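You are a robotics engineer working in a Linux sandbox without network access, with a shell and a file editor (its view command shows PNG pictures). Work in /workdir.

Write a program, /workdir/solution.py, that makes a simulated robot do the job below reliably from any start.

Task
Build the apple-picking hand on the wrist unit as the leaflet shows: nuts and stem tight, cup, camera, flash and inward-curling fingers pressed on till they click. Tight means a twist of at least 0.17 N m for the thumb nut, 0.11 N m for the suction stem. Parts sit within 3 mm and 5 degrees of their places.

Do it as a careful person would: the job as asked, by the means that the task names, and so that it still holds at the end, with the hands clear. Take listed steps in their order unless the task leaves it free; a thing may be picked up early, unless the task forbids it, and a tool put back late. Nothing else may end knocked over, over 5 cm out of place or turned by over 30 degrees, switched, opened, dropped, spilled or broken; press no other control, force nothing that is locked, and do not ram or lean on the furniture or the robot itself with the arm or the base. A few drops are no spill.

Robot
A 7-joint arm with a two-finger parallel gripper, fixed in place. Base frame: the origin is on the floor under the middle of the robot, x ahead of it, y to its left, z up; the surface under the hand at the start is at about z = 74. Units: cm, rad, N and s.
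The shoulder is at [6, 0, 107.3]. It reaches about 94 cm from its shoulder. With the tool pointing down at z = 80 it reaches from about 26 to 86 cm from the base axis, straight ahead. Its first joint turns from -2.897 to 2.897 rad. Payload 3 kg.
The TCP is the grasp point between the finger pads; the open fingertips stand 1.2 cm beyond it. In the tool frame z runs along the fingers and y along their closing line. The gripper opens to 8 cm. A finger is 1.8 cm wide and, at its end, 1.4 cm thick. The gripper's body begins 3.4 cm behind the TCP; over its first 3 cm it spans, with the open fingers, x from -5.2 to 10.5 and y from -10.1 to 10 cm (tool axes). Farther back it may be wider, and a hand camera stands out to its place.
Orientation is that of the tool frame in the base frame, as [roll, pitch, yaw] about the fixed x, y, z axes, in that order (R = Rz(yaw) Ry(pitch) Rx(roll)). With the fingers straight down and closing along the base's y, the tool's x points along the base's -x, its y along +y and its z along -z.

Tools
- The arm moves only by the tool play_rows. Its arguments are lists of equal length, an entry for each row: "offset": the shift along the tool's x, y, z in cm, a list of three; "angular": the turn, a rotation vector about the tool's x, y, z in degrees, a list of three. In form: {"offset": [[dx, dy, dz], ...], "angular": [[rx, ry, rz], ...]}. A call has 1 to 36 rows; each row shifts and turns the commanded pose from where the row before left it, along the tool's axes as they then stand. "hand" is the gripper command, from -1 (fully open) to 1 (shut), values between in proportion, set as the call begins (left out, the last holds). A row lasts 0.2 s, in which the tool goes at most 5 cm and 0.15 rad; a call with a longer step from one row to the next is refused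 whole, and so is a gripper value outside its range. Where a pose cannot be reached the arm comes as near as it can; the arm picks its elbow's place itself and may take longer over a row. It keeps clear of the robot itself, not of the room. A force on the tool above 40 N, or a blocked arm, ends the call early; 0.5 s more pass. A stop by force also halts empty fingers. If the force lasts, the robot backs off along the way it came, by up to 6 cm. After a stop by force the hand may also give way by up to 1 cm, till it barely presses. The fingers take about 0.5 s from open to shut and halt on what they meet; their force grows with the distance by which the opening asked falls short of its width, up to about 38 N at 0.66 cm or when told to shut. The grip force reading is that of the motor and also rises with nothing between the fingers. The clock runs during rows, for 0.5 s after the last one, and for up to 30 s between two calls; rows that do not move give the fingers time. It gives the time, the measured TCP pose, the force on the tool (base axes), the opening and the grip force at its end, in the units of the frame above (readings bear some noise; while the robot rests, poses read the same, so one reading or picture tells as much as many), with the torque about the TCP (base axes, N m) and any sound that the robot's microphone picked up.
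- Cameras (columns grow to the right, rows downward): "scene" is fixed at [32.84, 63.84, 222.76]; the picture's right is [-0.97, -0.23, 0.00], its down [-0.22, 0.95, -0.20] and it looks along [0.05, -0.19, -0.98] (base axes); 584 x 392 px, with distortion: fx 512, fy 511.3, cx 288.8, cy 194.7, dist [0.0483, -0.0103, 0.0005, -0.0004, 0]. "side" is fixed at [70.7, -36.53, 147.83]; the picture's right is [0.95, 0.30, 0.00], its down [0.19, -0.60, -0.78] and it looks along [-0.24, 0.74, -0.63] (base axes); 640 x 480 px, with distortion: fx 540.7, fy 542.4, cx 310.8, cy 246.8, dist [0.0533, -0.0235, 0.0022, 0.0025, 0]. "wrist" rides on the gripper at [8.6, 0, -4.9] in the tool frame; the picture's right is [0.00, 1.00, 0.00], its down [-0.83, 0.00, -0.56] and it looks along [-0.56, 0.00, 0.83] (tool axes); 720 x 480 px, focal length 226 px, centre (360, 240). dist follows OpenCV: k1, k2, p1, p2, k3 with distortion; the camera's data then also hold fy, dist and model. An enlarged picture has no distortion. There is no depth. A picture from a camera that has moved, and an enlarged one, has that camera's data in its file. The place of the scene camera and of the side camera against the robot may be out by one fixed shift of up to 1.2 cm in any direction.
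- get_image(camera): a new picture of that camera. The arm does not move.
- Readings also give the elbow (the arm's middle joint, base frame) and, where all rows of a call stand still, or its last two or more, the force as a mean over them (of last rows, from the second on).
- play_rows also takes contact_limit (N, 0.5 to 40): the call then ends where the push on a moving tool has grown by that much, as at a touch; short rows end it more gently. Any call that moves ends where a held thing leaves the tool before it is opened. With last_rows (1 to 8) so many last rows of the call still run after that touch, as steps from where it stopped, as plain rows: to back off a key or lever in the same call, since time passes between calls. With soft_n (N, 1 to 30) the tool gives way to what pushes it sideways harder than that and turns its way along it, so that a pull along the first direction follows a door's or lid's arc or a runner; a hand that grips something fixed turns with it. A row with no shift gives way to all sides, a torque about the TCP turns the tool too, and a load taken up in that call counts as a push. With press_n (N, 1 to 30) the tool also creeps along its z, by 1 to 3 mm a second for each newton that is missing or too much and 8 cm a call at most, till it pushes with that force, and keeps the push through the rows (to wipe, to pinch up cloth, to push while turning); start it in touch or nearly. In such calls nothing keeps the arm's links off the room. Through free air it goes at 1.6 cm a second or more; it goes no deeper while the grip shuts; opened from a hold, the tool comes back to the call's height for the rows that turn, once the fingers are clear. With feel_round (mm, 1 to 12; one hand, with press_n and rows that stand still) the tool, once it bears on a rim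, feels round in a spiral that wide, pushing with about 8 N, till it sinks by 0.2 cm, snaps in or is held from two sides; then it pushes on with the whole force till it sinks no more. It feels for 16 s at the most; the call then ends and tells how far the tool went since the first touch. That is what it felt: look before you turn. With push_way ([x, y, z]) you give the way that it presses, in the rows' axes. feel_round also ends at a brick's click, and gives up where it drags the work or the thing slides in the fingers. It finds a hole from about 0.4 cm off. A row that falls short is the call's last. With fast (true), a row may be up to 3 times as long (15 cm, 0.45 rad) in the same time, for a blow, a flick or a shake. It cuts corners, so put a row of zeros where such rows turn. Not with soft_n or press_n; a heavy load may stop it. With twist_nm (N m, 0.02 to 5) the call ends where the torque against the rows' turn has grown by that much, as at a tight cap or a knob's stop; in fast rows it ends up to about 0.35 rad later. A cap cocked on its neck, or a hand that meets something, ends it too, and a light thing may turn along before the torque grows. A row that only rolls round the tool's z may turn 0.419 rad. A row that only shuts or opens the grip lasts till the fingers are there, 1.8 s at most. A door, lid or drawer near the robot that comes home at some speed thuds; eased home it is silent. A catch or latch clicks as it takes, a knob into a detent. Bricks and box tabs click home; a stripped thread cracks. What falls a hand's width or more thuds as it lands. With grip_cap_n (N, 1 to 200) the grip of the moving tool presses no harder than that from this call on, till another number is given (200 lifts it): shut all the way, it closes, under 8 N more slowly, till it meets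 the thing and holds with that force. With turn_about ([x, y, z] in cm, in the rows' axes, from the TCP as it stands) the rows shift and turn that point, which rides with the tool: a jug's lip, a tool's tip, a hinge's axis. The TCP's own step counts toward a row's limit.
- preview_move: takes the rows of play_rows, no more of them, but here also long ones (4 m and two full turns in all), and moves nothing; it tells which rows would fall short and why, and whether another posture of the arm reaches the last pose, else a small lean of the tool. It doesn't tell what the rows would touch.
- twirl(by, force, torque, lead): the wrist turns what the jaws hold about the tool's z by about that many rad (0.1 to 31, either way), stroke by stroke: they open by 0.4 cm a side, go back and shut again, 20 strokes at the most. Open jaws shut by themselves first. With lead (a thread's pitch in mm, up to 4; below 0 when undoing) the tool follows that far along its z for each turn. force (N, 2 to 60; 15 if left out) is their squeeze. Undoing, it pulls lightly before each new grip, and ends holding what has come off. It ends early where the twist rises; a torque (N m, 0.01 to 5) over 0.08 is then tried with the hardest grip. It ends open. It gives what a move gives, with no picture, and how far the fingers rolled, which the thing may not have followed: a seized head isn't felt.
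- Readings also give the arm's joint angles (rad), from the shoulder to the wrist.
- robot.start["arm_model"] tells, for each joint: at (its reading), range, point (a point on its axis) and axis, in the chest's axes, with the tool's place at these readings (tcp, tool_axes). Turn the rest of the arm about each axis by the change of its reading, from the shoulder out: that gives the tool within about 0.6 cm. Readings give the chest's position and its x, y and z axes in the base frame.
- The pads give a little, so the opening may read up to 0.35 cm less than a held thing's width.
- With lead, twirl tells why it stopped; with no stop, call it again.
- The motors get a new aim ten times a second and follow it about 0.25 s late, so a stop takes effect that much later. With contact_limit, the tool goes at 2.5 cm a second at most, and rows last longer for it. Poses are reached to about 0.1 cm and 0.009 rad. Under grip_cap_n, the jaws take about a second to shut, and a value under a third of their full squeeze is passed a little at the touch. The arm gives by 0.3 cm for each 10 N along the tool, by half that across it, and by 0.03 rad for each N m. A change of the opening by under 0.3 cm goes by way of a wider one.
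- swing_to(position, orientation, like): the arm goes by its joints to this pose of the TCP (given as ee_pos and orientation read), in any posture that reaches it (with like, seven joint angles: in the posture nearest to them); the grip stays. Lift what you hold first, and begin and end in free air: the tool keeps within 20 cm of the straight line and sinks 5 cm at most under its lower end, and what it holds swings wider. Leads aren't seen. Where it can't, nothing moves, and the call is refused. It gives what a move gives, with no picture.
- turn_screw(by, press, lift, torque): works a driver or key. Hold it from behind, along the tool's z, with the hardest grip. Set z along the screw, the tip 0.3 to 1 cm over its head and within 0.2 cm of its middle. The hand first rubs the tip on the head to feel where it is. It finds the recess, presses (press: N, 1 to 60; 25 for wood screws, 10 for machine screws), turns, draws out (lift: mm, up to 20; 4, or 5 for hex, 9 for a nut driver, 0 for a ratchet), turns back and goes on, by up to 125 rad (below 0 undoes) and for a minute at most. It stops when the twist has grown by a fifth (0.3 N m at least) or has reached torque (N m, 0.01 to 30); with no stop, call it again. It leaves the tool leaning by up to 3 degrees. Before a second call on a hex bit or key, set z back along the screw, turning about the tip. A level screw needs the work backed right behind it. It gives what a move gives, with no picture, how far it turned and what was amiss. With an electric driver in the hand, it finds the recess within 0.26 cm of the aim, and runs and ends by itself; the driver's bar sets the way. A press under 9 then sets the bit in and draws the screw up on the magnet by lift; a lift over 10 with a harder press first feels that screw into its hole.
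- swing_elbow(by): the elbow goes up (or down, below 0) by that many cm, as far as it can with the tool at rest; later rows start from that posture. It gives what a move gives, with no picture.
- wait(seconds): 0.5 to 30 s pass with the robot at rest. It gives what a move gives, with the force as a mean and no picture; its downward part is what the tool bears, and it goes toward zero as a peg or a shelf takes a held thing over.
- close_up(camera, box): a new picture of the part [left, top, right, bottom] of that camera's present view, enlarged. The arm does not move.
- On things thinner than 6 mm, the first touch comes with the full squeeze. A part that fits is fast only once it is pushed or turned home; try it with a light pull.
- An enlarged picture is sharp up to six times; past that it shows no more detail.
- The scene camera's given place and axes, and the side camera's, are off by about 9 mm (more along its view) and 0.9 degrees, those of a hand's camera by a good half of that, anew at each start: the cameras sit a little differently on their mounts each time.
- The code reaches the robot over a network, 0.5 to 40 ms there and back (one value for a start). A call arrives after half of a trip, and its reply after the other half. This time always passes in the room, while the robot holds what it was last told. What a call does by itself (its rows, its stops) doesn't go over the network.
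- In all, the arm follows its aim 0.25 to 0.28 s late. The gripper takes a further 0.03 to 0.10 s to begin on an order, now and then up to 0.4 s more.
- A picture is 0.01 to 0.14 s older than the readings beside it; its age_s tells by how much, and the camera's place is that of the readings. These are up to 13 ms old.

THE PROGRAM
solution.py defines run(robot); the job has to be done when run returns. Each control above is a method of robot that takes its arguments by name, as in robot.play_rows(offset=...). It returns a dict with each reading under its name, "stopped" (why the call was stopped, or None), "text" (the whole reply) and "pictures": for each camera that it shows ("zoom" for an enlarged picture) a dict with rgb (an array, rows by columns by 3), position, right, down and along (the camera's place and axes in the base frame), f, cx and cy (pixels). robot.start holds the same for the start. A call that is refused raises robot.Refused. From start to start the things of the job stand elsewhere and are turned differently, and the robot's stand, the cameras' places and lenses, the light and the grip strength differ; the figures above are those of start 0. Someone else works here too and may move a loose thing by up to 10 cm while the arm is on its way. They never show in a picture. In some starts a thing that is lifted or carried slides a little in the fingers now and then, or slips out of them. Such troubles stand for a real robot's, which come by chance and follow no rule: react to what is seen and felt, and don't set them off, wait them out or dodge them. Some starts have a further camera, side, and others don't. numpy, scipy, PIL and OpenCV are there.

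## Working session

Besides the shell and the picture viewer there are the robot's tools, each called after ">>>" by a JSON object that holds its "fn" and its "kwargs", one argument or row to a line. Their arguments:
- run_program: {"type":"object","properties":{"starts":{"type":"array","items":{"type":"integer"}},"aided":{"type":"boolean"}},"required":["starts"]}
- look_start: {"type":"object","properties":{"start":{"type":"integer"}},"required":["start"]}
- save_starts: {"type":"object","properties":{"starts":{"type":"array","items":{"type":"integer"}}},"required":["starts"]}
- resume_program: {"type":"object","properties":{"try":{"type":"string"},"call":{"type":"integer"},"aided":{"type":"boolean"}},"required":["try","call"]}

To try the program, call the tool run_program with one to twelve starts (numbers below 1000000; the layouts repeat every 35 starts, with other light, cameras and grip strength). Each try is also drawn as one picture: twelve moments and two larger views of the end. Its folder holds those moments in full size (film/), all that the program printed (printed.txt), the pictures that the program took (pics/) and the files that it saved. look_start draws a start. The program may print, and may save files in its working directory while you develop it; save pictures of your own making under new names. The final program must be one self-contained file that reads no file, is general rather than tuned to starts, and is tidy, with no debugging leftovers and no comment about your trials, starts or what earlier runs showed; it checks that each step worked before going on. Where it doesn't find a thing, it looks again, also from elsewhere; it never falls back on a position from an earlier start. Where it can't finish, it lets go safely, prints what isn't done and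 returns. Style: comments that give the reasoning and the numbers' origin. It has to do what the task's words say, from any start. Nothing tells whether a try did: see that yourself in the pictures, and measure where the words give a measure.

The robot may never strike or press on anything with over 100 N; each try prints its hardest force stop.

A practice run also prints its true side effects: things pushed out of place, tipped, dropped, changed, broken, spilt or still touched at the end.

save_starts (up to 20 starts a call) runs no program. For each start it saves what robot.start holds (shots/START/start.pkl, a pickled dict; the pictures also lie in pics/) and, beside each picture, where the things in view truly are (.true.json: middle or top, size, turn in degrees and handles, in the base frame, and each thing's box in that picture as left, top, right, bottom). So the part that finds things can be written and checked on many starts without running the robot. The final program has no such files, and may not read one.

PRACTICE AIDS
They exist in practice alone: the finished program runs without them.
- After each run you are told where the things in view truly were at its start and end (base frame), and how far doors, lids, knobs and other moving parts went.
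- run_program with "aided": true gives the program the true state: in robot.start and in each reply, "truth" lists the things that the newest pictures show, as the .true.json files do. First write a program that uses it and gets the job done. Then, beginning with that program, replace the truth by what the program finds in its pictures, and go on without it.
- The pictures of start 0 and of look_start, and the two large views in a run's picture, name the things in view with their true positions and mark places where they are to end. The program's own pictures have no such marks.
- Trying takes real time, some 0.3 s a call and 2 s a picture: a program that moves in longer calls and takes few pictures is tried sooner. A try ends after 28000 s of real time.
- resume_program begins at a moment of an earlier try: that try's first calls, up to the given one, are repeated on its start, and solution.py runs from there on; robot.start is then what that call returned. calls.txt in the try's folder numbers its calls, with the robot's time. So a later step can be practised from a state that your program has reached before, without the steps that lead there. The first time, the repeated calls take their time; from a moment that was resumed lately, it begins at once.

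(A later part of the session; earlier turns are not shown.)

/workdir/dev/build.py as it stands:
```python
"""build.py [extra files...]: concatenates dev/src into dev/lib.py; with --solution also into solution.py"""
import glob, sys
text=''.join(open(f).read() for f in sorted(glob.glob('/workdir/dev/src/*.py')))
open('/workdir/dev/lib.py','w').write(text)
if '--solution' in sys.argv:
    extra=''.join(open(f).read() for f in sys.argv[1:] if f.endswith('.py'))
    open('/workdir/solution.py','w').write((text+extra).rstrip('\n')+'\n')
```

```bash
cd /workdir && ls && ls dev dev/src && wc -l dev/src/*.py && cat dev/x_log.py
```

```text
__pycache__
bak
dev
pics
runs
shots
solution.py
start0
dev:
ba0.py
base0.py
build.py
dbg.py
e2.py
ed.py
exp1.py
exp2.py
fit_parts.py
fit_parts2.py
fit_unit.py
fit_unit2.py
geo.py
lib.py
lint.py
mc.py
mk_scenes.py
mont.py
odd.sh
rv.py
scene2.pkl
scene3.pkl
scene6.pkl
scenes.pkl
shapefit.py
show.sh
src
t_a.py
t_b.py
t_cal.py
t_dir.py
t_drop.py
t_drop2.py
t_drop3.py
t_fall.py
t_mc.py
t_plan.py
t_prof.py
t_q7.py
t_rum.py
t_seq.py
t_stats.py
t_survey.py
t_sv.py
t_swing.py
t_tw2.py
t_unit.py
tw.py
unit.pkl
unit2.pkl
units.pkl
x_drop.py
x_drop2.py
x_elbow.py
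x_exp.py
x_log.py
x_mix.py
x_survey.py

dev/src:
a_geometry.py
b_shapes.py
c_vision.py
d_arm.py
e_scene.py
f_plan.py
g_job.py
   230 dev/src/a_geometry.py
   204 dev/src/b_shapes.py
   292 dev/src/c_vision.py
   258 dev/src/d_arm.py
   229 dev/src/e_scene.py
   477 dev/src/f_plan.py
   552 dev/src/g_job.py
  2242 total
# ---- development harness (not part of the final program)
import pickle, time, traceback, os
np.set_printoptions(precision=2, suppress=True, linewidth=220)
_L = []; _calls = [0]; _t0 = time.time(); _JOB = [None]; _VIEWS = []; _CK = []
def log(*a):
    j = _JOB[0]; _L.append('[%d %.0f/%.0f] ' % (_calls[0], j.arm.reply['time_s'] if j else 0, time.time() - _t0) + ' '.join(map(str, a)))
def U(T):
    s = _JOB[0].scene
    if s is None: return T[:3, 3]
    Q = inv(s.unit.pose) @ T
    return '%s y%.1f t%.1f' % (Q[:3, 3], np.degrees(bearing_of(Q[:3, 0])), np.degrees(np.arccos(min(1, abs(Q[2, 2])))))
class _Robot:
    def __init__(s, r): s._r = r; s.start = r.start; s.Refused = r.Refused
    def __getattr__(s, n):
        def f(**k):
            r = getattr(s._r, n)(**k); _calls[0] += 1
            if 'ee_pos' in r and n != 'close_up':
                T = pose(r['ee_pos'], Rotation.from_euler('xyz', r['orientation']).as_matrix())
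                o = {a: (np.round(b, 2).tolist() if a != 'offset' else len(b)) for a, b in k.items() if a not in ('angular', 'push_way')}
                log('    .', n[:4], ' '.join('%s=%s' % (a[:4], b) for a, b in o.items()), '->', U(T), 'F', np.array(r.get('mean force', r['contact_force'])), 'Tz %.2f' % r['wrist_torque'][2],
                    'w %.2f' % r['grip_width'], 'q7 %.2f' % r['joint angles'][6], r.get('heard') or '', ('STOP ' + r['stopped'].replace('the force on the tool changed by as much as was asked', 'contact').split('; the commanded')[0]) if r['stopped'] else '', r.get('fingers rolled', ''), r.get('strokes', ''))
                if 'truth' in r and n == 'play_rows': _JOB[0].truth = r['truth']
            return r
        return f
def _wrap(cls, name, show):
    f = getattr(cls, name)
    def g(self, *a, **k):
        t = time.process_time()
        try: r = f(self, *a, **k)
        except Trouble as e: log(name, 'TROUBLE', e); raise
        log(name, show(self, r, *a, **k), '(%.0fs)' % (time.process_time() - t)); return r
    setattr(cls, name, g)
def _plan(p):
    if isinstance(p, Drag): return 'DRAG %s from %s tool %s run %s' % (p.thing.kind.name, U(p.thing.pose), U(p.pose), p.run)
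    return '%s%s from %s grasp %s lean %.0f/%.0f cost %.1f+%.1f+%.1f open %.1f laden %d to %s' % ('' if p.seat else 'ROUGH ' if p.grasp.rough else 'PARK ', p.thing.kind.name, U(p.thing.pose), p.grasp.pose[:3, 3], lean_of(p.pick.pose) / DEG if p.pick else -1, lean_of(p.put.pose) / DEG, p.grasp.cost, p.pick.cost if p.pick else 0, p.put.cost, p.pick.opening if p.pick else 0, len(p.pick.way_laden) if p.pick else 0, U(p.put.part))
_like = likeness; _LIKES = []
def likeness(*a, **k):
    r = _like(*a, **k); _LIKES.append(r); return r
def _likes():
    s = ' '.join('%.2f/%.1f' % x for x in _LIKES[-12:]); _LIKES.clear(); return s
_wrap(Job, 'next_plan', lambda s, r, seat: r and '== ' + _plan(r))
_wrap(Job, 'survey', lambda s, r: 'unit %s %.2f mount %s %s missing %s' % (s.scene.unit.place, np.degrees(bearing_of(s.scene.unit.pose[:3, 0])), s.arm.lens.mount[:3, 3], rotvec(s.arm.lens.mount[:3, :3]) * 1000, [k.name for k in s.scene.missing()]))
_wrap(Scene, 'discover', lambda s, r, *a: (_likes() and '') + 'least %.2f ' % a[-1] + '; '.join('%s %s %.2f' % (t.kind.name[-6:], U(t.pose), _like(t, a[0], s.besides(t))[0]) for t in r))
_wrap(Scene, 'rummage', lambda s, r, k, *a: '%s %s %s %s' % (k.name, r, r and U(s.things[-1].pose), _likes()))
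_wrap(Job, 'forget_moved', lambda s, r, *a: '%s %s' % ([t.kind.name for t in r], _likes()))
_wrap(Job, 'measure', lambda s, r, t, target: '%s h=%s %s d=%s %s' % (t.kind.name, r and round(r, 2), U(t.pose), (t.pose - target)[:3, 3], _likes()))
for _n in ('lower', 'press', 'turn_down', 'tighten', 'seek', 'abandon', 'park', 'finish'): _wrap(Job, _n, lambda s, r, *a: r)
_wrap(Job, 'carry', lambda s, r, p: '' if r is p else 'REPLAN ' + _plan(r))
_wrap(Job, 'take', lambda s, r, p: 'vs plan %s %s bias %s %s %s' % ((s.in_hand - inv(p.grasp.pose))[:3, 3], rotvec(s.in_hand[:3, :3] @ p.grasp.pose[:3, :3]) / DEG, (s.first_sight[2] @ s.in_hand - s.in_hand)[:3, 3], rotvec(s.first_sight[2][:3, :3]) / DEG, _likes()))
_wrap(Job, 'transfer', lambda s, r, *a: ''); _wrap(Job, 'secure', lambda s, r, *a: '')
def _refit(self, thing, views, f=Job.refit):
    T = thing.pose; r = f(self, thing, views); log('refit', thing.kind.name, r, (thing.pose - T)[:3, 3], '%.1f' % (apart(T, thing.pose)[1] / DEG), _likes()); return r
Job.refit = _refit
def _hold(self, plan, f=Job.check_hold):
    H = self.in_hand; _LIKES.clear()
    try: f(self, plan)
    finally: log('hold', self.held.kind.name, 'foot', (self.in_hand - H)[:3, 3], 'turn', rotvec(self.in_hand[:3, :3] @ H[:3, :3].T) / DEG, _likes())
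Job.check_hold = _hold
def _view(self, p, aim, f=Arm.view):
    j = _JOB[0]
    _VIEWS.append(dict(call=_calls[0], pic={k: (np.asarray(x, np.uint8) if k == 'rgb' else x) for k, x in p.items()}, at=self.at, width=self.width, aim=aim, held=j.in_hand if j.held else None,
                       things=[(t.kind.name, t.pose, t.loose, t is j.held) for t in j.scene.things] if j.scene else []))
    _VIEWS[-1]['pic']['rgb'] = cv2.imencode('.png', _VIEWS[-1]['pic']['rgb'])[1]
    return f(self, p, aim)
Arm.view = _view
def _state(j):
    return dict(call=_calls[0], things=[(t.kind.name, t.pose, t.loose) for t in j.scene.things], outline=j.scene.outline, mount=j.arm.lens.mount, offsets=list(j.arm.lens.offsets), aim=j.arm.aim,
                built=[j.scene.things.index(t) for _, t in j.built], model=j.arm.robot.start['arm_model'])
def _step(self, seat, f=Job.step):
    _CK.append(_state(self)); return f(self, seat)
Job.step = _step
def _init(self, robot, f=Job.__init__):
    f(self, robot); _JOB[0] = self
Job.__init__ = _init
_RESUME = None
def _resume(robot):
    ck = pickle.loads(__import__('base64').b64decode(_RESUME)); _calls[0] = ck['call']
    robot.start = dict(robot.start, arm_model=ck['model'], pictures=dict(wrist=dict(rgb=np.zeros((480, 720, 3)), f=ck['f'], cx=360, cy=240)))
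    def find(j):
        K = {k.name: k for k in PARTS + (UNIT, LEAFLET, PEG_BOARD)}; T = [Thing(K[n], p, l) for n, p, l in ck['things']]
        j.scene = Scene(T[0]); j.scene.things = T; j.scene.outline = ck['outline']; j.planner = Planner(j.scene, j.arm)
        j.arm.lens.mount = ck['mount']; j.arm.lens.offsets = ck['offsets']; j.arm.aim = ck['aim']; j.skip = list(ck['built']); j.left = ck.get('steps', 99)
    def step(j, seat, f=Job.step):
        if j.skip: j.built.append((seat, j.scene.things[j.skip.pop(0)])); return True
        j.left -= 1
        return j.left >= 0 and f(j, seat)
    Job.find_the_unit = find; Job.survey = lambda j: None; Job.step = step
def run(robot, f=run):
    robot = _Robot(robot)
    if _RESUME: _resume(robot)
    try: f(robot)
    except BaseException: log(traceback.format_exc()); print(traceback.format_exc()[-600:])
    finally:
        open('log.txt', 'w').write('\n'.join(_L) + '\n'); j = _JOB[0]
        pickle.dump(dict(views=_VIEWS, ck=_CK, mount=j.arm.lens.mount, offsets=j.arm.lens.offsets, f=robot.start['pictures']['wrist']['f'], things=[(t.kind.name, t.pose, t.loose) for t in j.scene.things] if j.scene else []), open('dev.pkl', 'wb'))
        print('robot %.0f s, real %.0f s, cpu %.0f s, %d calls, %d pictures' % (j.arm.reply['time_s'], time.time() - _t0, time.process_time(), _calls[0], len(_VIEWS)))
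```

```bash
cd /workdir && cat dev/src/d_arm.py
```

```text
# ---------------------------------------------------------------- the arm

# Link lengths from the arm's model: shoulder to elbow, elbow to wrist, the wrist's offset from
# the tool's axis, and from there to the TCP.  The first two links' own axes are bent by the kinks.
UPPER_ARM, FOREARM, WRIST_OFFSET, TOOL_LENGTH = 32.66, 39.28, 8.8, 20.7
UPPER_KINK, KINK = 14.6 * DEG, 12.1 * DEG
ROW_SHIFT, ROW_TURN, ROW_ROLL, ROWS = 4.5, 0.14, 0.41, 36       # just within a call's limits
SHORT = 'the arm falls short'
GIVE = np.array([0.015, 0.015, 0.03])                           # cm for each N, in the tool's axes


class Trouble(Exception):
    """A step went wrong in a way that a new look and a new try may mend."""


@dataclass
class Posture:
    """How the arm stands, elbow up, for a place and a direction of the tool."""
    hub: np.ndarray         # where the wrist's offset meets the tool's axis
    wrist: np.ndarray
    elbow: np.ndarray
    forearm: np.ndarray     # the direction of its axis
    zero: np.ndarray        # the tool's axes with the last joint at zero
    slack: float            # how much farther the arm could stretch
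    bend: float             # the sixth joint; the wrist is singular where it is zero


class Arm:
    """The robot's controls, in terms of poses.  It keeps track of the commanded pose, the aim."""

    def __init__(self, robot):
        self.robot = robot
        start, model = robot.start, robot.start['arm_model']
        self.shoulder = np.array(start['chest position']) + np.array(model['point'][0]) @ start['chest axes']
        self.roll_range = np.array(model['range'][6])
        self.lens = Lens()
        self.heard = []
        self._read(start)
        self.aim = self.at

    def _read(self, reply):
        self.reply, self.stopped = reply, reply['stopped']
        self.at = pose(reply['ee_pos'], Rotation.from_euler('xyz', reply['orientation']).as_matrix())
        self.width = reply['grip_width']
        self.force = np.array(reply.get('mean force', reply['contact_force']))
        self.last_joint = reply['joint angles'][6]
        if reply.get('heard'):
            self.heard.append(str(reply['heard']))

    # -- kinematics

    def posture(self, position, way):
        hub = position - TOOL_LENGTH * way
        back = unit((self.shoulder - hub) * (1, 1, 0))
        side = first = unit(back - (back @ way) * way)
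        for _ in range(4):                      # the wrist's offset lies in the forearm's plane
            wrist = hub + WRIST_OFFSET * side
            span, out = norm(wrist - self.shoulder), unit(wrist - self.shoulder)
            up = unit(Z - out[2] * out)
            along = (UPPER_ARM ** 2 - FOREARM ** 2 + span ** 2) / (2 * span)
            elbow = self.shoulder + along * out + np.sqrt(max(UPPER_ARM ** 2 - along ** 2, 0)) * up
            forearm = rot(KINK * np.cross(up, out)) @ unit(wrist - elbow)
            athwart = (forearm @ way) * way - forearm
            side = unit(athwart + 0.1 * side)
        bend = np.arctan2(norm(athwart), forearm @ way) * (1 if athwart @ first > 0 else -1)
        zero = np.c_[side, np.cross(way, side), way]
        return Posture(hub, wrist, elbow, forearm, zero, UPPER_ARM + FOREARM - span, bend)

    def roll_of(self, T, posture=None):
        """The last joint's angle for a pose, counted about the middle of its range."""
        x = T[:3, 0] @ (posture or self.posture(T[:3, 3], T[:3, 2])).zero
        middle = self.roll_range.mean()
        return (np.arctan2(x[1], x[0]) - middle + np.pi) % TURN - np.pi + middle

    def upright_joints(self):
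        """The joint angles for the tool's present pose with the elbow straight up."""
        posture = self.posture(self.at[:3, 3], self.at[:3, 2])
        bearing = bearing_of(posture.wrist - self.shoulder)
        out, upper, forearm = heading(bearing), posture.elbow - self.shoulder, posture.forearm
        pitch = np.arctan2(upper @ out, upper[2]) - UPPER_KINK
        level, wrist_axis = np.cross(Z, out), posture.zero[:, 1]
        twist = np.arctan2(np.cross(level, wrist_axis) @ forearm, level @ wrist_axis)
        roll = self.roll_of(self.at, posture)
        roll = np.clip(roll + TURN * round((self.last_joint - roll) / TURN), *self.roll_range)
        return np.array([bearing, pitch, 0, np.arctan2(forearm @ out, forearm[2]) - pitch, twist, posture.bend, roll])

    def rolled(self, position, way, roll):
        return pose(position, self.posture(position, way).zero @ rot(roll * Z))

    def strain(self, T):
        """How near a pose is to the arm's limits: about 0 when far, inf when beyond."""
        posture = self.posture(T[:3, 3], T[:3, 2])
        room = np.abs(self.roll_of(T, posture) - self.roll_range.mean()) - np.ptp(self.roll_range) / 2
        if not (0.6 < posture.slack < 45 and posture.bend > 0.1 and room < -0.15):
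            return np.inf
        return (0.5 * max(0, 4 - posture.slack) + 5 * max(0, 0.5 - posture.bend)
                + 3 * max(0, room + 0.5) + 0.1 * (room + np.pi))

    def eased(self, T):
        """That pose, drawn in and rolled just so far that the arm takes it with ease."""
        position, way = T[:3, 3].copy(), T[:3, 2]
        while self.posture(position, way).slack < 3 and norm((position - self.shoulder)[:2]) > 40:
            position += unit((self.shoulder - position) * (1, 1, 0))
        roll = self.roll_of(pose(position, T[:3, :3]))
        return self.rolled(position, way, np.clip(roll, *(self.roll_range + (0.35, -0.35))))

    def line(self, goal, step=ROW_SHIFT):
        """Poses, a row apart, straight to a goal that is turned by little."""
        start = self.aim
        shift, turn = goal[:3, 3] - start[:3, 3], rotvec(start[:3, :3].T @ goal[:3, :3])
        n = int(max(1, np.ceil(norm(shift) / step), np.ceil(norm(turn) / ROW_TURN)))
        return [pose(start[:3, 3] + shift * k / n, start[:3, :3] @ rot(turn * k / n)) for k in range(1, n + 1)]

    def swing(self, goal):
        """Poses from the aim to a goal, both included, that roll the way the last joint allows.

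        Near that joint's limits the elbow gives way, so only its reading tells on which side it is.
        """
        start = self.aim
        rolls = [self.roll_of(start), self.roll_of(goal)]
        rolls[0] += TURN * round((self.last_joint - rolls[0]) / TURN)
        n = int(max(2, norm(goal[:3, 3] - start[:3, 3]) / 2, abs(rolls[1] - rolls[0]) / 0.1,
                    norm(goal[:3, 2] - start[:3, 2]) / 0.1))
        mixes = [(1 - t) * start + t * goal for t in np.linspace(0, 1, n + 1)]
        return [self.rolled(T[:3, 3], unit(T[:3, 2]), roll) for T, roll in zip(mixes, np.linspace(*rolls, n + 1))]

    def paced(self, path):
        """Rows along a path of poses, each as long as a row may be."""
        path = [self.aim] + list(path)
        lengths = [max(d / ROW_SHIFT, a / ROW_TURN) for d, a in map(apart, path, path[1:])]
        marks = np.r_[0, np.cumsum(lengths)]
        rows = []
        for mark in np.linspace(0, marks[-1], int(marks[-1]) + 2)[1:]:
            k = min(np.searchsorted(marks, mark, 'right'), len(lengths)) - 1
            t, (a, b) = (mark - marks[k]) / max(lengths[k], 1e-9), path[k:k + 2]
            rows.append(pose((1 - t) * a[:3, 3] + t * b[:3, 3], a[:3, :3] @ rot(t * rotvec(a[:3, :3].T @ b[:3, :3]))))
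        return rows

    # -- moving

    def _rows(self, poses):
        steps = [inv(a) @ b for a, b in zip([self.aim] + poses, poses)]
        return dict(offset=[s[:3, 3].round(4).tolist() for s in steps],
                    angular=[(rotvec(s[:3, :3]) / DEG).round(4).tolist() for s in steps])

    def _call(self, control, **arguments):
        try:
            return control(**arguments)
        except self.robot.Refused as refusal:
            raise Trouble(f'the robot refused: {refusal}') from refusal

    def downward(self):
        """That direction in the tool's axes."""
        return (-Z @ self.at[:3, :3]).tolist()

    def _relaxed(self):
        """Where the tool would be if nothing pushed it."""
        R = self.at[:3, :3]
        return self.at[:3, 3] - R @ (GIVE * (self.force @ R))

    def play(self, poses, opening=None, **options):
        """Runs a row to each pose; tells whether all of them ran."""
        if opening is not None:
            options['hand'] = float(np.clip(1 - opening / 4, -1, 1))
        for k in range(0, len(poses), ROWS):
            some = poses[k:k + ROWS]
            far = apart(self.aim, some[-1])[0] > 10
            self._read(self._call(self.robot.play_rows, **self._rows(some), **options))
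            # The robot doesn't tell its aim.  It stays within 0.1 cm and 0.01 rad of the readings,
            # so it is taken from them where they differ more, and drawn toward them on long ways.
            position, R = some[-1][:3, 3], some[-1][:3, :3]
            turn = rotvec(R.T @ self.at[:3, :3])
            miss = norm(position - self._relaxed())
            if not (self.stopped or 'press_n' in options) and (miss > 1.5 or norm(turn) > 0.15):
                self.stopped = SHORT
            if self.stopped or 'press_n' in options or miss > 0.25:
                position = self._relaxed()
            self.aim = pose(position, R @ rot(turn * (1 if norm(turn) > 0.035 else 0.3 * far)))
            if self.stopped:
                return False
        return True

    def roll(self, by, lead=0.0, wait=0, **options):
        """Turns the tool about its z, following a thread of that pitch, after some rows for the jaws."""
        n = int(abs(by) / ROW_ROLL) + 1
        return self.play([self.aim] * wait + [self.aim @ pose(lead * by * k / n / TURN * Z, yaw=by * k / n)
                                              for k in range(1, n + 1)], **options)

    def twist(self, readings):
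        """The mean torque about the vertical that the resting tool feels; one reading errs by 0.025 N m."""
        return np.mean([self._call(self.robot.wait, seconds=0.5)['wrist_torque'][2] for _ in range(readings)])

    def rest(self, rows=2, **options):
        return self.play([self.aim] * rows, **options)

    def move(self, goal, step=ROW_SHIFT, **options):
        return self.play(self.line(goal, step), **options)

    def straighten(self):
        """Brings the elbow upright again, which the robot lets wander till a joint meets its limit.

        Lifting the elbow does most of it.  The rest goes by the joints, and takes the tool up to
        2 cm off its place meanwhile.
        """
        if abs(self.reply['joint angles'][2]) > 0.4 and self.move(shifted(self.aim, 2 * Z)):
            with contextlib.suppress(self.robot.Refused):
                self._read(self.robot.swing_elbow(by=40))
            with contextlib.suppress(self.robot.Refused):
                angles = Rotation.from_matrix(self.aim[:3, :3]).as_euler('xyz')
                self._read(self.robot.swing_to(position=self.aim[:3, 3].tolist(), orientation=angles.tolist(),
                                               like=self.upright_joints().tolist()))

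    def home_in(self, goal, point=(0, 0, 0), **options):
        """Goes the last bit to a goal in three moves, and takes out the mean error that their ends show.

        The joints stick and slip by about 0.05 cm anew with each move, so one reading tells
        little.  The error is judged at a point that rides with the tool.
        """
        meant, shift, turn = self.aim, np.zeros(3), np.zeros(3)
        for k in (1, 2, 3):
            shift += (apply(meant, point) - apply(self.at, point)) / k
            turn += rotvec(meant[:3, :3] @ self.at[:3, :3].T) / (k + 1)
            meant = pose(meant[:3, 3] + (goal - meant)[:3, 3] / (4 - k), goal[:3, :3])
            anchor = apply(meant, point)
            if not self.move(pose(anchor + shift, rot(turn)) @ pose(-anchor) @ meant, **options):
                return False
        if norm(apply(goal, point) - apply(self.at, point)) > 0.4:
            self.stopped = SHORT
        return not self.stopped

    # -- looking

    def view(self, picture, aim):
        """The readings of the tool and of its camera differ by a shift that stays the same."""
        self.lens.offsets.append((self.at @ CAMERA_ON_TOOL)[:3, 3] - picture['position'])
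        return View(picture, self.lens, self.width, aim)

    def look(self, points, border=0.0):
        """A picture of the part of the camera's view that holds those points, or comes nearest to them."""
        given = self.robot.start['pictures']['wrist']
        size = np.array(given['rgb'].shape[1::-1])
        q = apply(inv(self.at @ CAMERA_ON_TOOL @ self.lens.mount), points)
        depth = np.maximum(q[:, 2:], 1.0)
        uv = (given['cx'], given['cy']) + given['f'] * q[:, :2] / depth
        spare = 4 + border * given['f'] / depth.mean()
        low, high = np.clip(uv.min(0) - spare, 0, size), np.clip(uv.max(0) + spare, 0, size)
        share = np.clip(((high - low) / size).max(), 1 / 6, 1)          # sharp up to six times
        span = np.ceil(share * 120).astype(int) * size // 120
        corner = np.clip(np.round((low + high - span) / 2), 0, size - span).astype(int)
        reply = self._call(self.robot.close_up, camera='wrist', box=[*corner.tolist(), *(corner + span).tolist()])
        return self.view(reply['pictures']['zoom'], np.mean(points, axis=0))


def pointing_down(position, bearing, pitch=0.0):
    """A tool pose with its camera toward that bearing; pitch swings the tips toward the camera's side."""
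    return pose(position, rot(bearing * Z) @ rot(np.pi * X) @ rot(pitch * Y))
```

```bash
cd /workdir && export OMP_NUM_THREADS=1 OPENBLAS_NUM_THREADS=1 && python3 - <<'E'
p='dev/x_log.py'; s=open(p).read()
s=s.replace("""'q7 %.2f' % r['joint angles'][6], r.get""","""'q7 %.2f' % r['joint angles'][6], 'q3 %.2f' % r['joint angles'][2], r.get""")
open(p,'w').write(s)
E
cat dev/odd.sh; cat dev/t_q7.py; cp -r dev/src bak/src_0945; python3 dev/build.py --solution dev/x_log.py && python3 -c "import ast;ast.parse(open('solution.py').read())" && cat dev/src/g_job.py
```

```text
#!/bin/bash
# odd.sh RUN: only the lines of a run's log that show something out of the ordinary
W=400 /workdir/dev/show.sh $1 | grep -v -E 'YAWS|hold .* foot \[0. 0. 0.\]|measure .* h=-?0\.[01]|measure thumb nut h=0\.[56]|measure suction stem h=0\.[345]|\] (transfer|secure|abandon|finish|seek True|tighten True)|discover least 0.[45]. \(' | python3 -c "
import sys,re
for l in sys.stdin:
    l=l.rstrip().replace('stopped while ','').split('; the commanded')[0]
    m=re.search(r'take vs plan \[(.*?)\] \[(.*?)\] bias .*\] (.*) \(',l)
    if m and max(abs(float(x)) for x in m[1].split())<0.2 and max(abs(float(x)) for x in m[2].split())<2.5 and float(m[3].split()[-1].split('/')[0])>0.6: continue
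    if re.search(r'next_plan == (?!PARK).* t0.0 grasp .* lean (0/0|15/15) ',l): continue
    if 'discover' in l and int(l[1:].split()[0])<32: l=l.split('least')[0]+' lowest '+' '.join(sorted(re.findall(r't[\d.]+ (0\.\d\d)',l))[:3])
    print(re.sub(r'/\d+\]',']',l,count=1)[:${W:-190}])
"
import sys,re,pickle,glob
sys.path.insert(0,'/workdir/dev')
from lib import *
def offsets(run):
    d=glob.glob(f'/workdir/runs/{run}*/')[-1]
    D=pickle.load(open(d+'dev.pkl','rb')); Uu=D['things'][0][1]
    s=int(d.split('start')[-1].strip('/'))
    class R: start=pickle.load(open(f'/workdir/shots/{s%35}/start.pkl','rb'))
    arm=Arm(R); out=[]
    for l in open(d+'log.txt'):
        m=re.match(r'\[(\d+) .*\. play.*-> \[(.*?)\] y(\S+) t(\S+) .* q7 (\S+)',l)
        if m and float(m[4])<1.5:
            p=apply(Uu,np.array(m[2].split(),float)); yaw=float(m[3])*DEG+bearing_of(Uu[:3,0])
            T=pointing_down(p,yaw); q=float(m[5]); e=(q-arm.roll_of(T)+np.pi)%TURN-np.pi
            out.append((int(m[1]),p,q,e,arm.posture(p,-Z).bend))
    return out
if __name__=='__main__':
    np.set_printoptions(precision=1,suppress=True)
    if len(sys.argv)>2:
        for c,p,q,e,b in offsets(sys.argv[1]):
            if int(sys.argv[2])<=c<=int(sys.argv[3]): print(c,p,'q7 %.2f off %.2f bend %.2f'%(q,e,b))
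    else:
        for d in sorted(glob.glob('/workdir/runs/01[4-9]*/log.txt')+glob.glob('/workdir/runs/02*/log.txt')):
            r=d.split('/')[-2]
            try: o=offsets(r)
            except Exception as e: print(r,'-',repr(e)[:50]); continue
            if o:
                w=max(o,key=lambda x:abs(x[3])); print(r,len(o),'worst',w[0],w[1],'q7 %.2f off %.2f bend %.2f'%w[2:], 'n>0.3:',sum(abs(x[3])>0.3 for x in o))
# ---------------------------------------------------------------- the job

TABLE_GUESS = 74.0      # from the robot's description; the survey measures the true height
TOUCH = 5               # N; the least push that stands clear of the force sensor's noise while moving
EMPTY = 0.4             # jaws that are shut further hold nothing; the thinnest hold is 1 cm
SPARE_TWIST = 0.04      # N m beyond the least; three times the error of four readings' mean
PITCH = 0.1             # of the threads: a nut sinks 0.6 cm in about 35 rad


class Job:
    """Surveys the table and builds the parts in, one after the other."""

    def __init__(self, robot):
        self.arm = Arm(robot)
        self.scene = self.planner = None
        self.held = self.in_hand = None         # the thing in the jaws, and its pose in the tool frame
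        self.first_sight = None                 # the jaws' width then, its likeness, and the seeing's error
        self.placed = None                      # the transfer whose part is on the unit but not yet secured
        self.doubts = []                        # what could not be made sure of
        self.built = []                         # (seat, thing) for each step that is done

    # -- getting about

    def must(self, ran, doing):
        if not ran:
            raise Trouble(f'stopped while {doing}: {self.arm.stopped}')

    def travel(self, goal, opening=None):
        """Takes the hand up, over everything, and to the goal or as near above it as is safe."""
        arm = self.arm
        path = arm.swing(goal)
        heights = self.planner.safe_heights(path, max(arm.width, opening or 0), self.held, self.in_hand)
        heights[[0, -1]] = np.maximum(heights[[0, -1]], (arm.aim[2, 3], goal[2, 3]))
        heights = np.minimum(np.maximum.accumulate(heights), np.maximum.accumulate(heights[::-1])[::-1])
        path = [shifted(T, (height - T[2, 3]) * Z) for T, height in zip(path, heights)]
        if heights[0] > arm.aim[2, 3] + 0.3:
            self.must(arm.move(shifted(arm.aim, (heights[0] - arm.aim[2, 3]) * Z), step=2.5), 'rising')
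        arm.straighten()
        rows = arm.paced(path[1:])
        self.must(arm.play(rows + rows[-1:], opening), 'travelling')

    def feel_along(self, poses, doing):
        """Goes through those poses slowly, and stops at any touch."""
        for T in poses:
            self.must(self.arm.move(T, contact_limit=TOUCH), doing)

    def look_from(self, point, bearing, out=11, up=36, pitch=20 * DEG):
        """Takes the camera that far out from a point toward a bearing, and that far above it."""
        T = pointing_down((0, 0, 0), bearing, pitch)
        eye = point + out * heading(bearing) + up * Z
        try:
            self.travel(self.arm.eased(shifted(T, eye - (T @ CAMERA_ON_TOOL)[:3, 3])), 8.0)
        except Trouble:
            if self.arm.stopped != SHORT:       # a look from where it got to does as well
                raise

    # -- finding things

    def overviews(self):
        """The first picture, and then, as far as they are asked for, others from high over the table."""
        arm = self.arm
        ahead = bearing_of(arm.at[:3, 3] - arm.shoulder)
        yield arm.view(arm.robot.start['pictures']['wrist'], np.r_[arm.at[:2, 3], TABLE_GUESS])
        for turn, out in ((0, 55), (35, 58), (0, 68), (-35, 58)):
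            bearing = ahead + turn * DEG
            below = np.r_[arm.shoulder[:2], TABLE_GUESS] + out * heading(bearing)
            arm.move(shifted(arm.aim, max(0, below[2] + 40 - arm.aim[2, 3]) * Z))
            arm.play(arm.paced(arm.swing(pointing_down(below + 40 * Z, bearing + np.pi, 15 * DEG))), 8.0)
            yield arm.look(below + lathe((60, 0)))

    def tour(self):
        """Pictures of the whole table from its front and its back, and of the unit from each station.

        The low stations hold the tool at another angle, which tells the table's height
        from the camera's place on the hand.
        """
        scene, arm = self.scene, self.arm
        tiles, close, wide = [], [], []
        for side in (-1, 1):
            bearing = bearing_of(scene.unit.pose[:3, 1] * side)
            for x, low in ((28, False), (-6, False), (-40, False), (0, True))[::-side]:
                x += 12 * (side > 0 and not low)
                self.look_from(scene.at(x, 0), bearing, **dict(out=14, up=22, pitch=-20 * DEG) if low else {})
                reach = 20 if low else 29
                tiles.append(arm.look(apply(scene.unit.pose, box(x - reach, x + reach, -22, 22, 0, 0))))
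                close.append(arm.look(scene.unit.corners, 0.5))
                if abs(x) < 10 and not low:
                    wide.append(arm.look(apply(scene.unit.pose, box(-40, 40, -22, 30, 0, 15))))
        return tiles, close, wide

    def survey(self):
        """Finds the unit, calibrates the camera on it, and then finds all else."""
        arm = self.arm
        for view in self.overviews():
            arm.lens.mount = pose()
            found = find_unit(view, arm.shoulder, TABLE_GUESS)
            if found:
                scene = self.scene = Scene(found)
                self.planner = Planner(scene, arm)
                tiles, close, wide = self.tour()
                if scene.calibrate(close):
                    break
        else:
            raise Trouble('The wrist unit was not found.')
        scene.find_leaflet(tiles + wide)
        scene.trace_table(tiles + wide)
        for least in (SURE, LIKELY):
            scene.discover(tiles, scene.unit.place, 62, least)

    def seek(self, kind, near=None):
        """Looks for one more thing of that kind: round a place from three sides, then everywhere."""
        scene, arm = self.scene, self.arm
        if kind not in scene.missing():
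            return True

        def found(views, middle, radius, levels):
            return any(thing.kind is kind for least in levels for thing in scene.discover(views, middle, radius, least))

        views = []
        if near is not None:
            near = np.r_[near[:2], scene.table]
            for turn in (np.pi / 2, np.pi, -np.pi / 2):
                self.look_from(near, bearing_of(near - arm.shoulder) + turn, out=10, up=28)
                views.append(arm.look(near + lathe((17, 0), (12, TALLEST))))
            if found(views, near, 17, (SURE, LIKELY)):
                return True
        tiles, close, _ = self.tour()
        self.forget_moved(tiles)
        return (found(tiles, scene.unit.place, 62, (SURE, LIKELY))
                or scene.rummage(kind, close[1:-1], scene.unit.place, 16)
                or bool(views) and scene.rummage(kind, views, near, 17)
                or found(tiles, scene.unit.place, 62, (GONE + 0.05,)))

    def refit(self, thing, views):
        """Corrects a loose thing's pose by new pictures.  Tells whether it may still be where it was."""
        ways = LEVEL if thing.kind.fold or not thing.upright else SLIDE
        score, sights, T = best_fit(thing.kind, [thing.pose], views, self.scene.besides(thing), ways)
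        if sights > 0.3 and score > GONE:
            thing.pose = T
        return sights <= 0.3 or score > GONE

    def forget_moved(self, views, near=None):
        """Drops the loose things that the pictures don't bear out from the scene, and returns them."""
        moved = []
        for thing in self.scene.things:
            if thing.loose and (near is None or norm((thing.place - near)[:2]) < 20):
                score, sights = likeness(thing, views, self.scene.besides(thing))
                if sights > 0.5 and score < LIKELY and not self.refit(thing, views):
                    moved.append(thing)
        self.scene.things = self.scene.besides(*moved)
        return moved

    def lost(self, things, where=None):
        """Finds things again that are not where they were; what was planned with them is void."""
        self.scene.things = self.scene.besides(*things)
        for thing in things:
            self.seek(thing.kind, thing.place if where is None else where)
        raise Trouble(' and '.join(f'a {thing.kind.name}' for thing in things) + ' had to be found again')

    # -- taking

    def approach(self, plan):
        """Brings the open hand before the part, looking twice on the way.  Returns the grasp's pose."""
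        arm, thing, end = self.arm, plan.thing, plan.pick
        planned = thing.pose
        self.travel(shifted(end.pose, end.way_open[-1]), end.opening)
        moved = self.forget_moved([arm.look(thing.place + lathe((16, 0), (10, TALLEST)))], thing.place)
        if moved:
            self.lost(moved)
        self.feel_along([shifted(end.pose, end.way_open[-1])], 'coming down')
        if not self.refit(thing, [arm.look(thing.corners, 1.0)]):
            self.lost([thing])
        T = thing.pose @ inv(planned) @ end.pose
        shift, turn = apart(T, end.pose)
        if shift > 0.4 or turn > 5 * DEG:
            raise Trouble(f'the {thing.kind.name} has shifted')
        return T

    def grip(self, plan, T):
        """Goes in to T along the planned way and shuts the jaws on the part."""
        arm, end = self.arm, plan.pick
        if arm.home_in(T, contact_limit=TOUCH):
            if plan.grasp.rough:                # shut slowly, or the part is flung away as it swivels
                arm.rest(12, opening=0.0, grip_cap_n=4)
            arm.rest(4, opening=0.0, grip_cap_n=200)
            # The pads give by up to 0.35 cm; a part that is gripped askew reads wider.
            if (EMPTY if plan.grasp.rough else plan.grasp.width - 0.5) < arm.width < end.opening - 0.3:
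                return
        self.planner.shunned.append(T)
        arm.rest(4, opening=end.opening)
        arm.move(shifted(arm.aim, end.way_open[-1]), contact_limit=2 * TOUCH)
        self.lost([plan.thing])

    def size_up(self, plan):
        """Sees how the part sits in the jaws, which have centred it and, unless it jams, turned it into line."""
        arm, thing = self.arm, plan.thing
        views, others = [arm.look(thing.corners, 1.5)], self.scene.besides(thing)
        in_line = arm.at @ inv(plan.grasp.pose)
        starts = [shifted(in_line, (thing.pose - in_line)[2, 3] * Z), thing.pose]
        if plan.grasp.rough:
            middle = arm.at[:3, 3]
            starts = [pose(middle, yaw=turn * DEG) @ pose(-middle) @ starts[0]
                      for turn in sorted(range(-75, 76, 15), key=abs)]
        elif arm.width > plan.grasp.width + 0.05:
            starts.reverse()
        ways = FREE if not thing.upright else LEVEL if thing.kind.fold else SLIDE
        score, sights, T = best_fit(thing.kind, starts, views, others, ways, SURE + 0.1)
        seen = sights > 0.3 and score > GONE
        thing.pose = T if seen else starts[0]
        self.held, self.in_hand = thing, inv(arm.at) @ thing.pose
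        score, _, T = best_fit(thing.kind, [thing.pose], views, others, self.slides())
        error = inv(arm.at) @ T @ inv(self.in_hand)
        self.first_sight = (arm.width, min(score, 0.8), error) if seen else (arm.width, 0.7, pose())

    def take(self, plan):
        """Picks the part up.  One that catches on something is put back."""
        arm = self.arm
        plan.thing.pose = plan.pick.part        # of the poses that look alike, the one that the plan counts with
        self.grip(plan, self.approach(plan))
        self.size_up(plan)
        start = arm.aim
        try:
            self.feel_along([shifted(start, offset) for offset in plan.pick.way_laden], 'lifting')
        except Trouble:
            if arm.width > EMPTY:
                self.planner.shunned.append(start)
                arm.move(start, contact_limit=TOUCH)
                self.let_go(plan.pick)
            raise

    # -- carrying

    def slides(self):
        """The ways in which the held part can move between the pads."""
        x, y, z = self.arm.at[:3, :3].T
        lever = self.held.middle - self.arm.at[:3, 3]
        ways = [np.r_[x, 0, 0, 0], np.r_[z, 0, 0, 0], np.r_[np.cross(y, lever), y]]
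        return np.array(ways + [np.r_[0, 0, 0, self.held.pose[:3, 2]]] * (self.held.kind is COVER))

    def check_hold(self, plan):
        """Sees whether the part has slid in the fingers, and if so how it sits now.

        One picture misjudges distance and tilt a little.  So the pose is kept while the part
        shows in the same spot, and else corrected by the error that the first picture showed.
        """
        arm, thing = self.arm, self.held
        if arm.width < EMPTY:
            raise Trouble(f'the {thing.kind.name} has fallen')
        thing.pose = arm.at @ self.in_hand
        width, first_score, error = self.first_sight
        if abs(arm.width - width) > 0.12:       # it was jammed askew, and has come into line
            return self.size_up(plan)
        views, others = [arm.look(thing.corners, 1.5)], self.scene.besides(thing)
        score, _, T = best_fit(thing.kind, [thing.pose], views, others, np.c_[arm.at[:3, :2].T, np.zeros((2, 3))])
        if score > first_score - 0.12 and apart(T, thing.pose)[0] < 0.1:
            return
        starts = [arm.at @ pose((x, 0, z), rot(pitch * Y)) @ error @ self.in_hand
                  for pitch, x, z in itertools.product((0, 0.2, -0.2, 0.5, -0.5), (0, 0.7, -0.7), (0, 0.7, -0.7))]
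        score, _, T = best_fit(thing.kind, starts, views, others, self.slides(), first_score - 0.08)
        if score < GONE:
            raise Trouble(f'the {thing.kind.name} is not seen in the fingers')
        self.in_hand = inv(error) @ inv(arm.at) @ T
        thing.pose = arm.at @ self.in_hand

    def adapted(self, plan):
        """That plan, or a new one if the part sits otherwise in the fingers than it counts with."""
        thing, seat, goal = plan.thing, plan.seat, plan.put.part
        shift, turn = apart(goal @ inv(self.in_hand), plan.put.pose)
        if shift < 0.3 and turn < 4 * DEG:
            return plan
        held = Grasp(inv(self.in_hand), plan.grasp.width, rough=plan.grasp.rough)
        plan = (seat and self.planner.transfer(thing, goal @ thing.kind.twins(), seat, held=held)
                or self.planner.parking(thing, [pose(), *thing.sides(), thing.pose], held=held))
        if not plan:
            raise Trouble(f'the {thing.kind.name} sits badly in the fingers')
        return plan

    def carry(self, plan):
        """Brings the part over where it is to go.  Returns the plan, made anew if the part has slid."""
        arm, done = self.arm, None
        for _ in range(5):
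            plan = self.adapted(plan)
            if plan is done:
                return plan
            goal, seat, done = plan.put.part, plan.seat, plan
            above = shifted(goal, (self.scene.table + seat.guide - goal[2, 3] + 1.5 if seat else 2.0) * Z)
            self.travel(above @ inv(self.in_hand))
            if not arm.move(above @ inv(self.in_hand), contact_limit=TOUCH):
                self.must(arm.move(shifted(arm.aim, 1.5 * Z)), 'carrying')
            self.check_hold(plan)
        raise Trouble(f'the {plan.thing.kind.name} keeps sliding in the fingers')

    def height_over(self, goal):
        return (self.arm.at @ self.in_hand)[2, 3] - goal[2, 3]

    def unload(self):
        """Aims the tool at where it is, so that it pushes on nothing."""
        arm = self.arm
        arm.move(pose(arm.at[:3, 3], arm.aim[:3, :3]))

    def let_go(self, end):
        arm, thing = self.arm, self.held
        self.unload()
        thing.pose, self.held = arm.at @ self.in_hand, None
        arm.rest(4, opening=end.opening)
        start = arm.aim
        self.feel_along([shifted(start, offset) for offset in end.way_open], 'drawing back')

    def park(self, plan):
        """Sets the part down on the table and sees that it stays as it was put."""
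        arm, thing, goal = self.arm, plan.thing, plan.put.part
        if arm.home_in(shifted(goal, 0.6 * Z) @ inv(self.in_hand), contact_limit=TOUCH):
            arm.move(shifted(arm.aim, -0.9 * Z), step=0.1, contact_limit=2.5)
        self.let_go(plan.put)
        thing.pose, thing.parked = plan.put.rest, thing.parked + 1
        if not self.refit(thing, [arm.look(thing.corners, 1.0)]):
            self.lost([thing])

    def drag(self, plan):
        """Draws a part out under a light fingertip; the pads hold it better than the table does."""
        arm, above = self.arm, shifted(plan.pose, Z)
        self.travel(shifted(above, plan.run), 0.0)
        self.feel_along([shifted(above, plan.run), above], 'reaching in')
        if not arm.move(shifted(above, -1.6 * Z), step=0.1, contact_limit=2):
            arm.move(shifted(arm.aim, plan.run), step=0.3, press_n=3, push_way=arm.downward())
        arm.move(shifted(above, plan.run), contact_limit=TOUCH)
        self.lost([plan.thing], plan.thing.middle + plan.run)

    def abandon(self):
        """Gets rid of whatever is in the jaws, gently and on a free spot, and finds it again."""
        arm, thing, scene = self.arm, self.held, self.scene
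        back = thing.place - arm.at[:3, 3]      # a fall is noticed late, so it lies some way back
        where = arm.at[:3, 3] + unit(back) * min(norm(back) / 2, 10)
        if arm.width > EMPTY:
            where = self.planner.free_spots(thing)[0]
            self.travel(arm.eased(pose(where, arm.aim[:3, :3])))
            arm.move(pose(where + Z, arm.aim[:3, :3]), step=0.3, contact_limit=3)
            self.unload()
            arm.rest(4, opening=min(arm.width + 2, 8.0))
        self.held = None
        scene.things.remove(thing)
        self.seek(thing.kind, where)

    # -- building in

    def lower(self, seat, goal):
        """Leads the part down its guide; tells whether it got to where it rests, or is pressed from."""
        arm, foot = self.arm, self.in_hand[:3, 3]
        above = shifted(goal, (self.scene.table + seat.guide + 0.3 - goal[2, 3]) * Z) @ inv(self.in_hand)
        if not arm.home_in(above, foot, contact_limit=TOUCH):
            return False
        beyond = 0.3 if seat.click or seat.torque else 0.0 if seat.early else 0.15
        enough = 0.5 if seat.click else 0.25    # whatever could catch a part lies higher than that
        for limit in (4, 8, 14, None, 8):
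            if limit:
                arm.move(shifted(arm.aim, -(self.height_over(goal) + beyond) * Z), step=0.15, contact_limit=limit)
            else:                               # it bears on the guide's rim
                arm.rest(10, press_n=8, feel_round=3, push_way=arm.downward())
            if arm.width < EMPTY or self.height_over(goal) < enough:
                return arm.width > EMPTY
            self.unload()                       # this also gives way to a chamfer's sideways push
        return False

    def press(self):
        """Presses ever harder till the part clicks; one that wasn't heard to is tried with a light pull."""
        arm = self.arm
        for force in (10, 20, 30):
            arm.rest(5, press_n=force, push_way=arm.downward())
            if any('snap' in sound for sound in arm.heard):
                return True
        self.unload()
        return not arm.move(shifted(arm.aim, 0.3 * Z), step=0.05, contact_limit=2.5)

    def measure(self, thing, target):
        """How far above its place a part sits, by new pictures; None if it isn't seen on its guide."""
        arm = self.arm
        for turn in (0, 2, -2):
            if turn:
                self.travel(arm.eased(arm.aim @ pose(yaw=turn)))
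            view = arm.look(apply(target, thing.kind.shape.corners), 1.5)
            score, sights, T = best_fit(thing.kind, [shifted(target, z * Z) for z in (0, 0.6, 1.2)], [view],
                                        self.scene.besides(thing), RAISED, SURE + 0.15)
            # The distance holds to 0.3 cm only, but the guide keeps the part within 0.05 cm of its axis.
            off, ray = (T - target)[:3, 3], unit(apply(T, thing.kind.shape.middle) - view.eye)
            along = -(off[:2] @ ray[:2]) / (ray[:2] @ ray[:2] + (0.05 / 0.3) ** 2)
            height = off[2] + along * ray[2]
            if sights > 0.3 and score > GONE and norm((off + along * ray)[:2]) < 0.3 and height > -0.3:
                thing.pose = shifted(T, (along if height > 0.25 else -off[2] / ray[2]) * ray)
                return height
        return None

    def tighten(self, least):
        """Turns on in small steps with the hardest grip; tells whether the part has surely borne that twist.

        It has if the twist stays while the arm rests.  But near 0.2 N m the pads begin to creep, and
        bite anew on each of the head's flats, 0.75 rad apart.  So far more twist on four steps counts too.
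        """
        arm, twists = self.arm, [0.0] * 3
        arm.rest(5, opening=0.0, grip_cap_n=200)
        while arm.last_joint < arm.roll_range[1] - 0.2:
            self.must(arm.roll(0.06), 'tightening')
            twists.append(arm.reply['wrist_torque'][2])
            if np.mean(twists[-4:]) > 1.8 * least:
                return True
            if twists[-1] > least + SPARE_TWIST / 2 and arm.twist(4) > least + SPARE_TWIST:
                return True
        return False

    def turn_down(self, seat, thing, target):
        """Runs a screwed part down its thread and tightens it; tells whether it is surely tight.

        The strokes are as long as the wrist allows.  Their grip is so light that it slips
        rather than overtighten the part.
        """
        arm, opening = self.arm, thing.kind.holds[0][2] + 0.8
        first, last = arm.roll_range + (0.15, -0.15)
        T = arm.rolled(np.r_[target[:2, 3], thing.pose[2, 3] + seat.grip], -Z, first + 0.2)
        self.travel(T, opening)
        self.must(arm.home_in(T, contact_limit=TOUCH), 'coming down')
        for _ in range(10):
            arm.rest(5, opening=0.0, grip_cap_n=8)
            if not arm.roll(last - arm.last_joint, PITCH, twist_nm=0.06) and 'torque' in arm.stopped:
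                break
            arm.roll(first - arm.last_joint, wait=2, opening=opening)
        arm.roll(min(0, last - 2.5 - arm.last_joint), wait=2, opening=opening)      # room for three flats
        tight = self.tighten(seat.torque)
        arm.rest(4, opening=opening)
        self.feel_along([shifted(arm.aim, 4 * Z)], 'drawing back')
        return tight

    def put_on(self, plan):
        """Puts the held part on its guide, and presses it on if it is one that clicks; tells if it went on."""
        arm, seat = self.arm, plan.seat
        arm.heard.clear()
        if not (self.lower(seat, plan.put.part) and (not seat.click or self.press())):
            self.planner.shunned.append(plan.put.pose)
            self.unload()
            arm.move(shifted(arm.aim, (self.scene.table + seat.guide + 1.5 - (arm.at @ self.in_hand)[2, 3]) * Z),
                     step=0.3)
            return False
        plan.thing.loose, self.placed = not seat.click, plan
        self.let_go(plan.put)
        return True

    def secure(self):
        """Sees that the part just put on sits in its place, and screws it down if it has a thread.

        What has clicked, or has been turned onto its thread, is never pulled at again.
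        """
        thing, seat = self.placed.thing, self.placed.seat
        target = shifted(self.placed.put.part, -seat.early * Z)
        height, tight = self.measure(thing, target), not seat.torque
        for _ in range(3):
            if seat.torque and height is not None and not (tight and height < 0.25):
                thing.loose = False
                tight = self.turn_down(seat, thing, target)
                height = self.measure(thing, target)
        self.placed = None
        if height is None:
            self.lost([thing], target[:3, 3])
        if height > 0.25 and thing.loose:
            raise Trouble(f'the {thing.kind.name} is not home')
        if seat.torque and (height > 0.25 or not tight):
            self.doubts.append(f'A {thing.kind.name} could not be shown to be down and tight.')
        thing.loose = False
        self.built.append((seat, thing))

    def target_of(self, seat):
        """A finger follows its knuckle, which has some play in its channel."""
        target = self.scene.unit.pose @ seat.pose
        if seat.kind is FINGER:
            knuckle = min(self.scene.of_kind(KNUCKLE), key=lambda thing: norm(thing.place - target[:3, 3]))
            target = pose(np.r_[apply(knuckle.pose, 0.8 * X)[:2], target[2, 3]], target[:3, :3])
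        return target

    def next_plan(self, seat):
        """The next move for a step: for a part that has been parked, else for the nearest that allows one.

        Where none does, they may have been seen wrongly and are sought anew.
        """
        scene = self.scene
        for tries_left in (2, 1, 0):
            loose = [thing for thing in scene.of_kind(seat.kind) if thing.loose]
            for thing in sorted(loose, key=lambda thing: (not thing.parked, norm(thing.place - scene.unit.place))):
                plan = self.planner.next_move(thing, seat, self.target_of(seat))
                if plan:
                    return plan
            if tries_left:
                self.planner.shunned.clear()
                scene.things = scene.besides(*loose)
                for near in [thing.place for thing in loose] or [None]:
                    self.seek(seat.kind, near)
        print(f'No {seat.kind.name} ' + ('can be reached.' if loose else 'was found.'))
        return None

    def transfer(self, plan):
        """Takes a part and parks it, or puts it on the unit.  A pose that the arm can't get to is shunned."""
        try:
            self.take(plan)
            for _ in range(3):
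                plan = self.carry(plan)
                if not plan.seat:
                    return self.park(plan)
                if self.put_on(plan):
                    return None
        except Trouble:
            if self.arm.stopped and self.arm.width > EMPTY:
                self.planner.shunned.append(plan.put.pose if self.held else plan.pick.pose)
            raise
        raise Trouble(f'the {plan.thing.kind.name} would not go on')

    def step(self, seat):
        """Builds one part in; tells whether that has worked."""
        for _ in range(24):
            try:
                if self.held:
                    self.abandon()
                if self.placed:
                    self.secure()
                    return True
                plan = self.next_plan(seat)
                if not plan:
                    break
                (self.drag if isinstance(plan, Drag) else self.transfer)(plan)
            except Trouble as trouble:
                print(f'{seat.kind.name}: {trouble}')
        return False

    def build(self):
        """The steps depend on each other, so the first that fails ends the work."""
        self.survey()
        for seat in seats():
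            if not self.step(seat):
                break

    def finish(self):
        """Leaves the jaws empty and the hand high over the table's front."""
        if self.held:
            self.abandon()
        if self.scene:
            self.look_from(self.scene.at(0, -10), bearing_of(-self.scene.unit.pose[:3, 1]))


def run(robot):
    job = Job(robot)
    for stage in (job.build, job.finish):
        try:
            stage()
        except Trouble as trouble:
            print(trouble)
    left = [seat.kind.name for seat in seats()[len(job.built):]]
    print('Not done: ' + ', '.join(left) if left else 'The hand is built.', *job.doubts, sep='\n')
```

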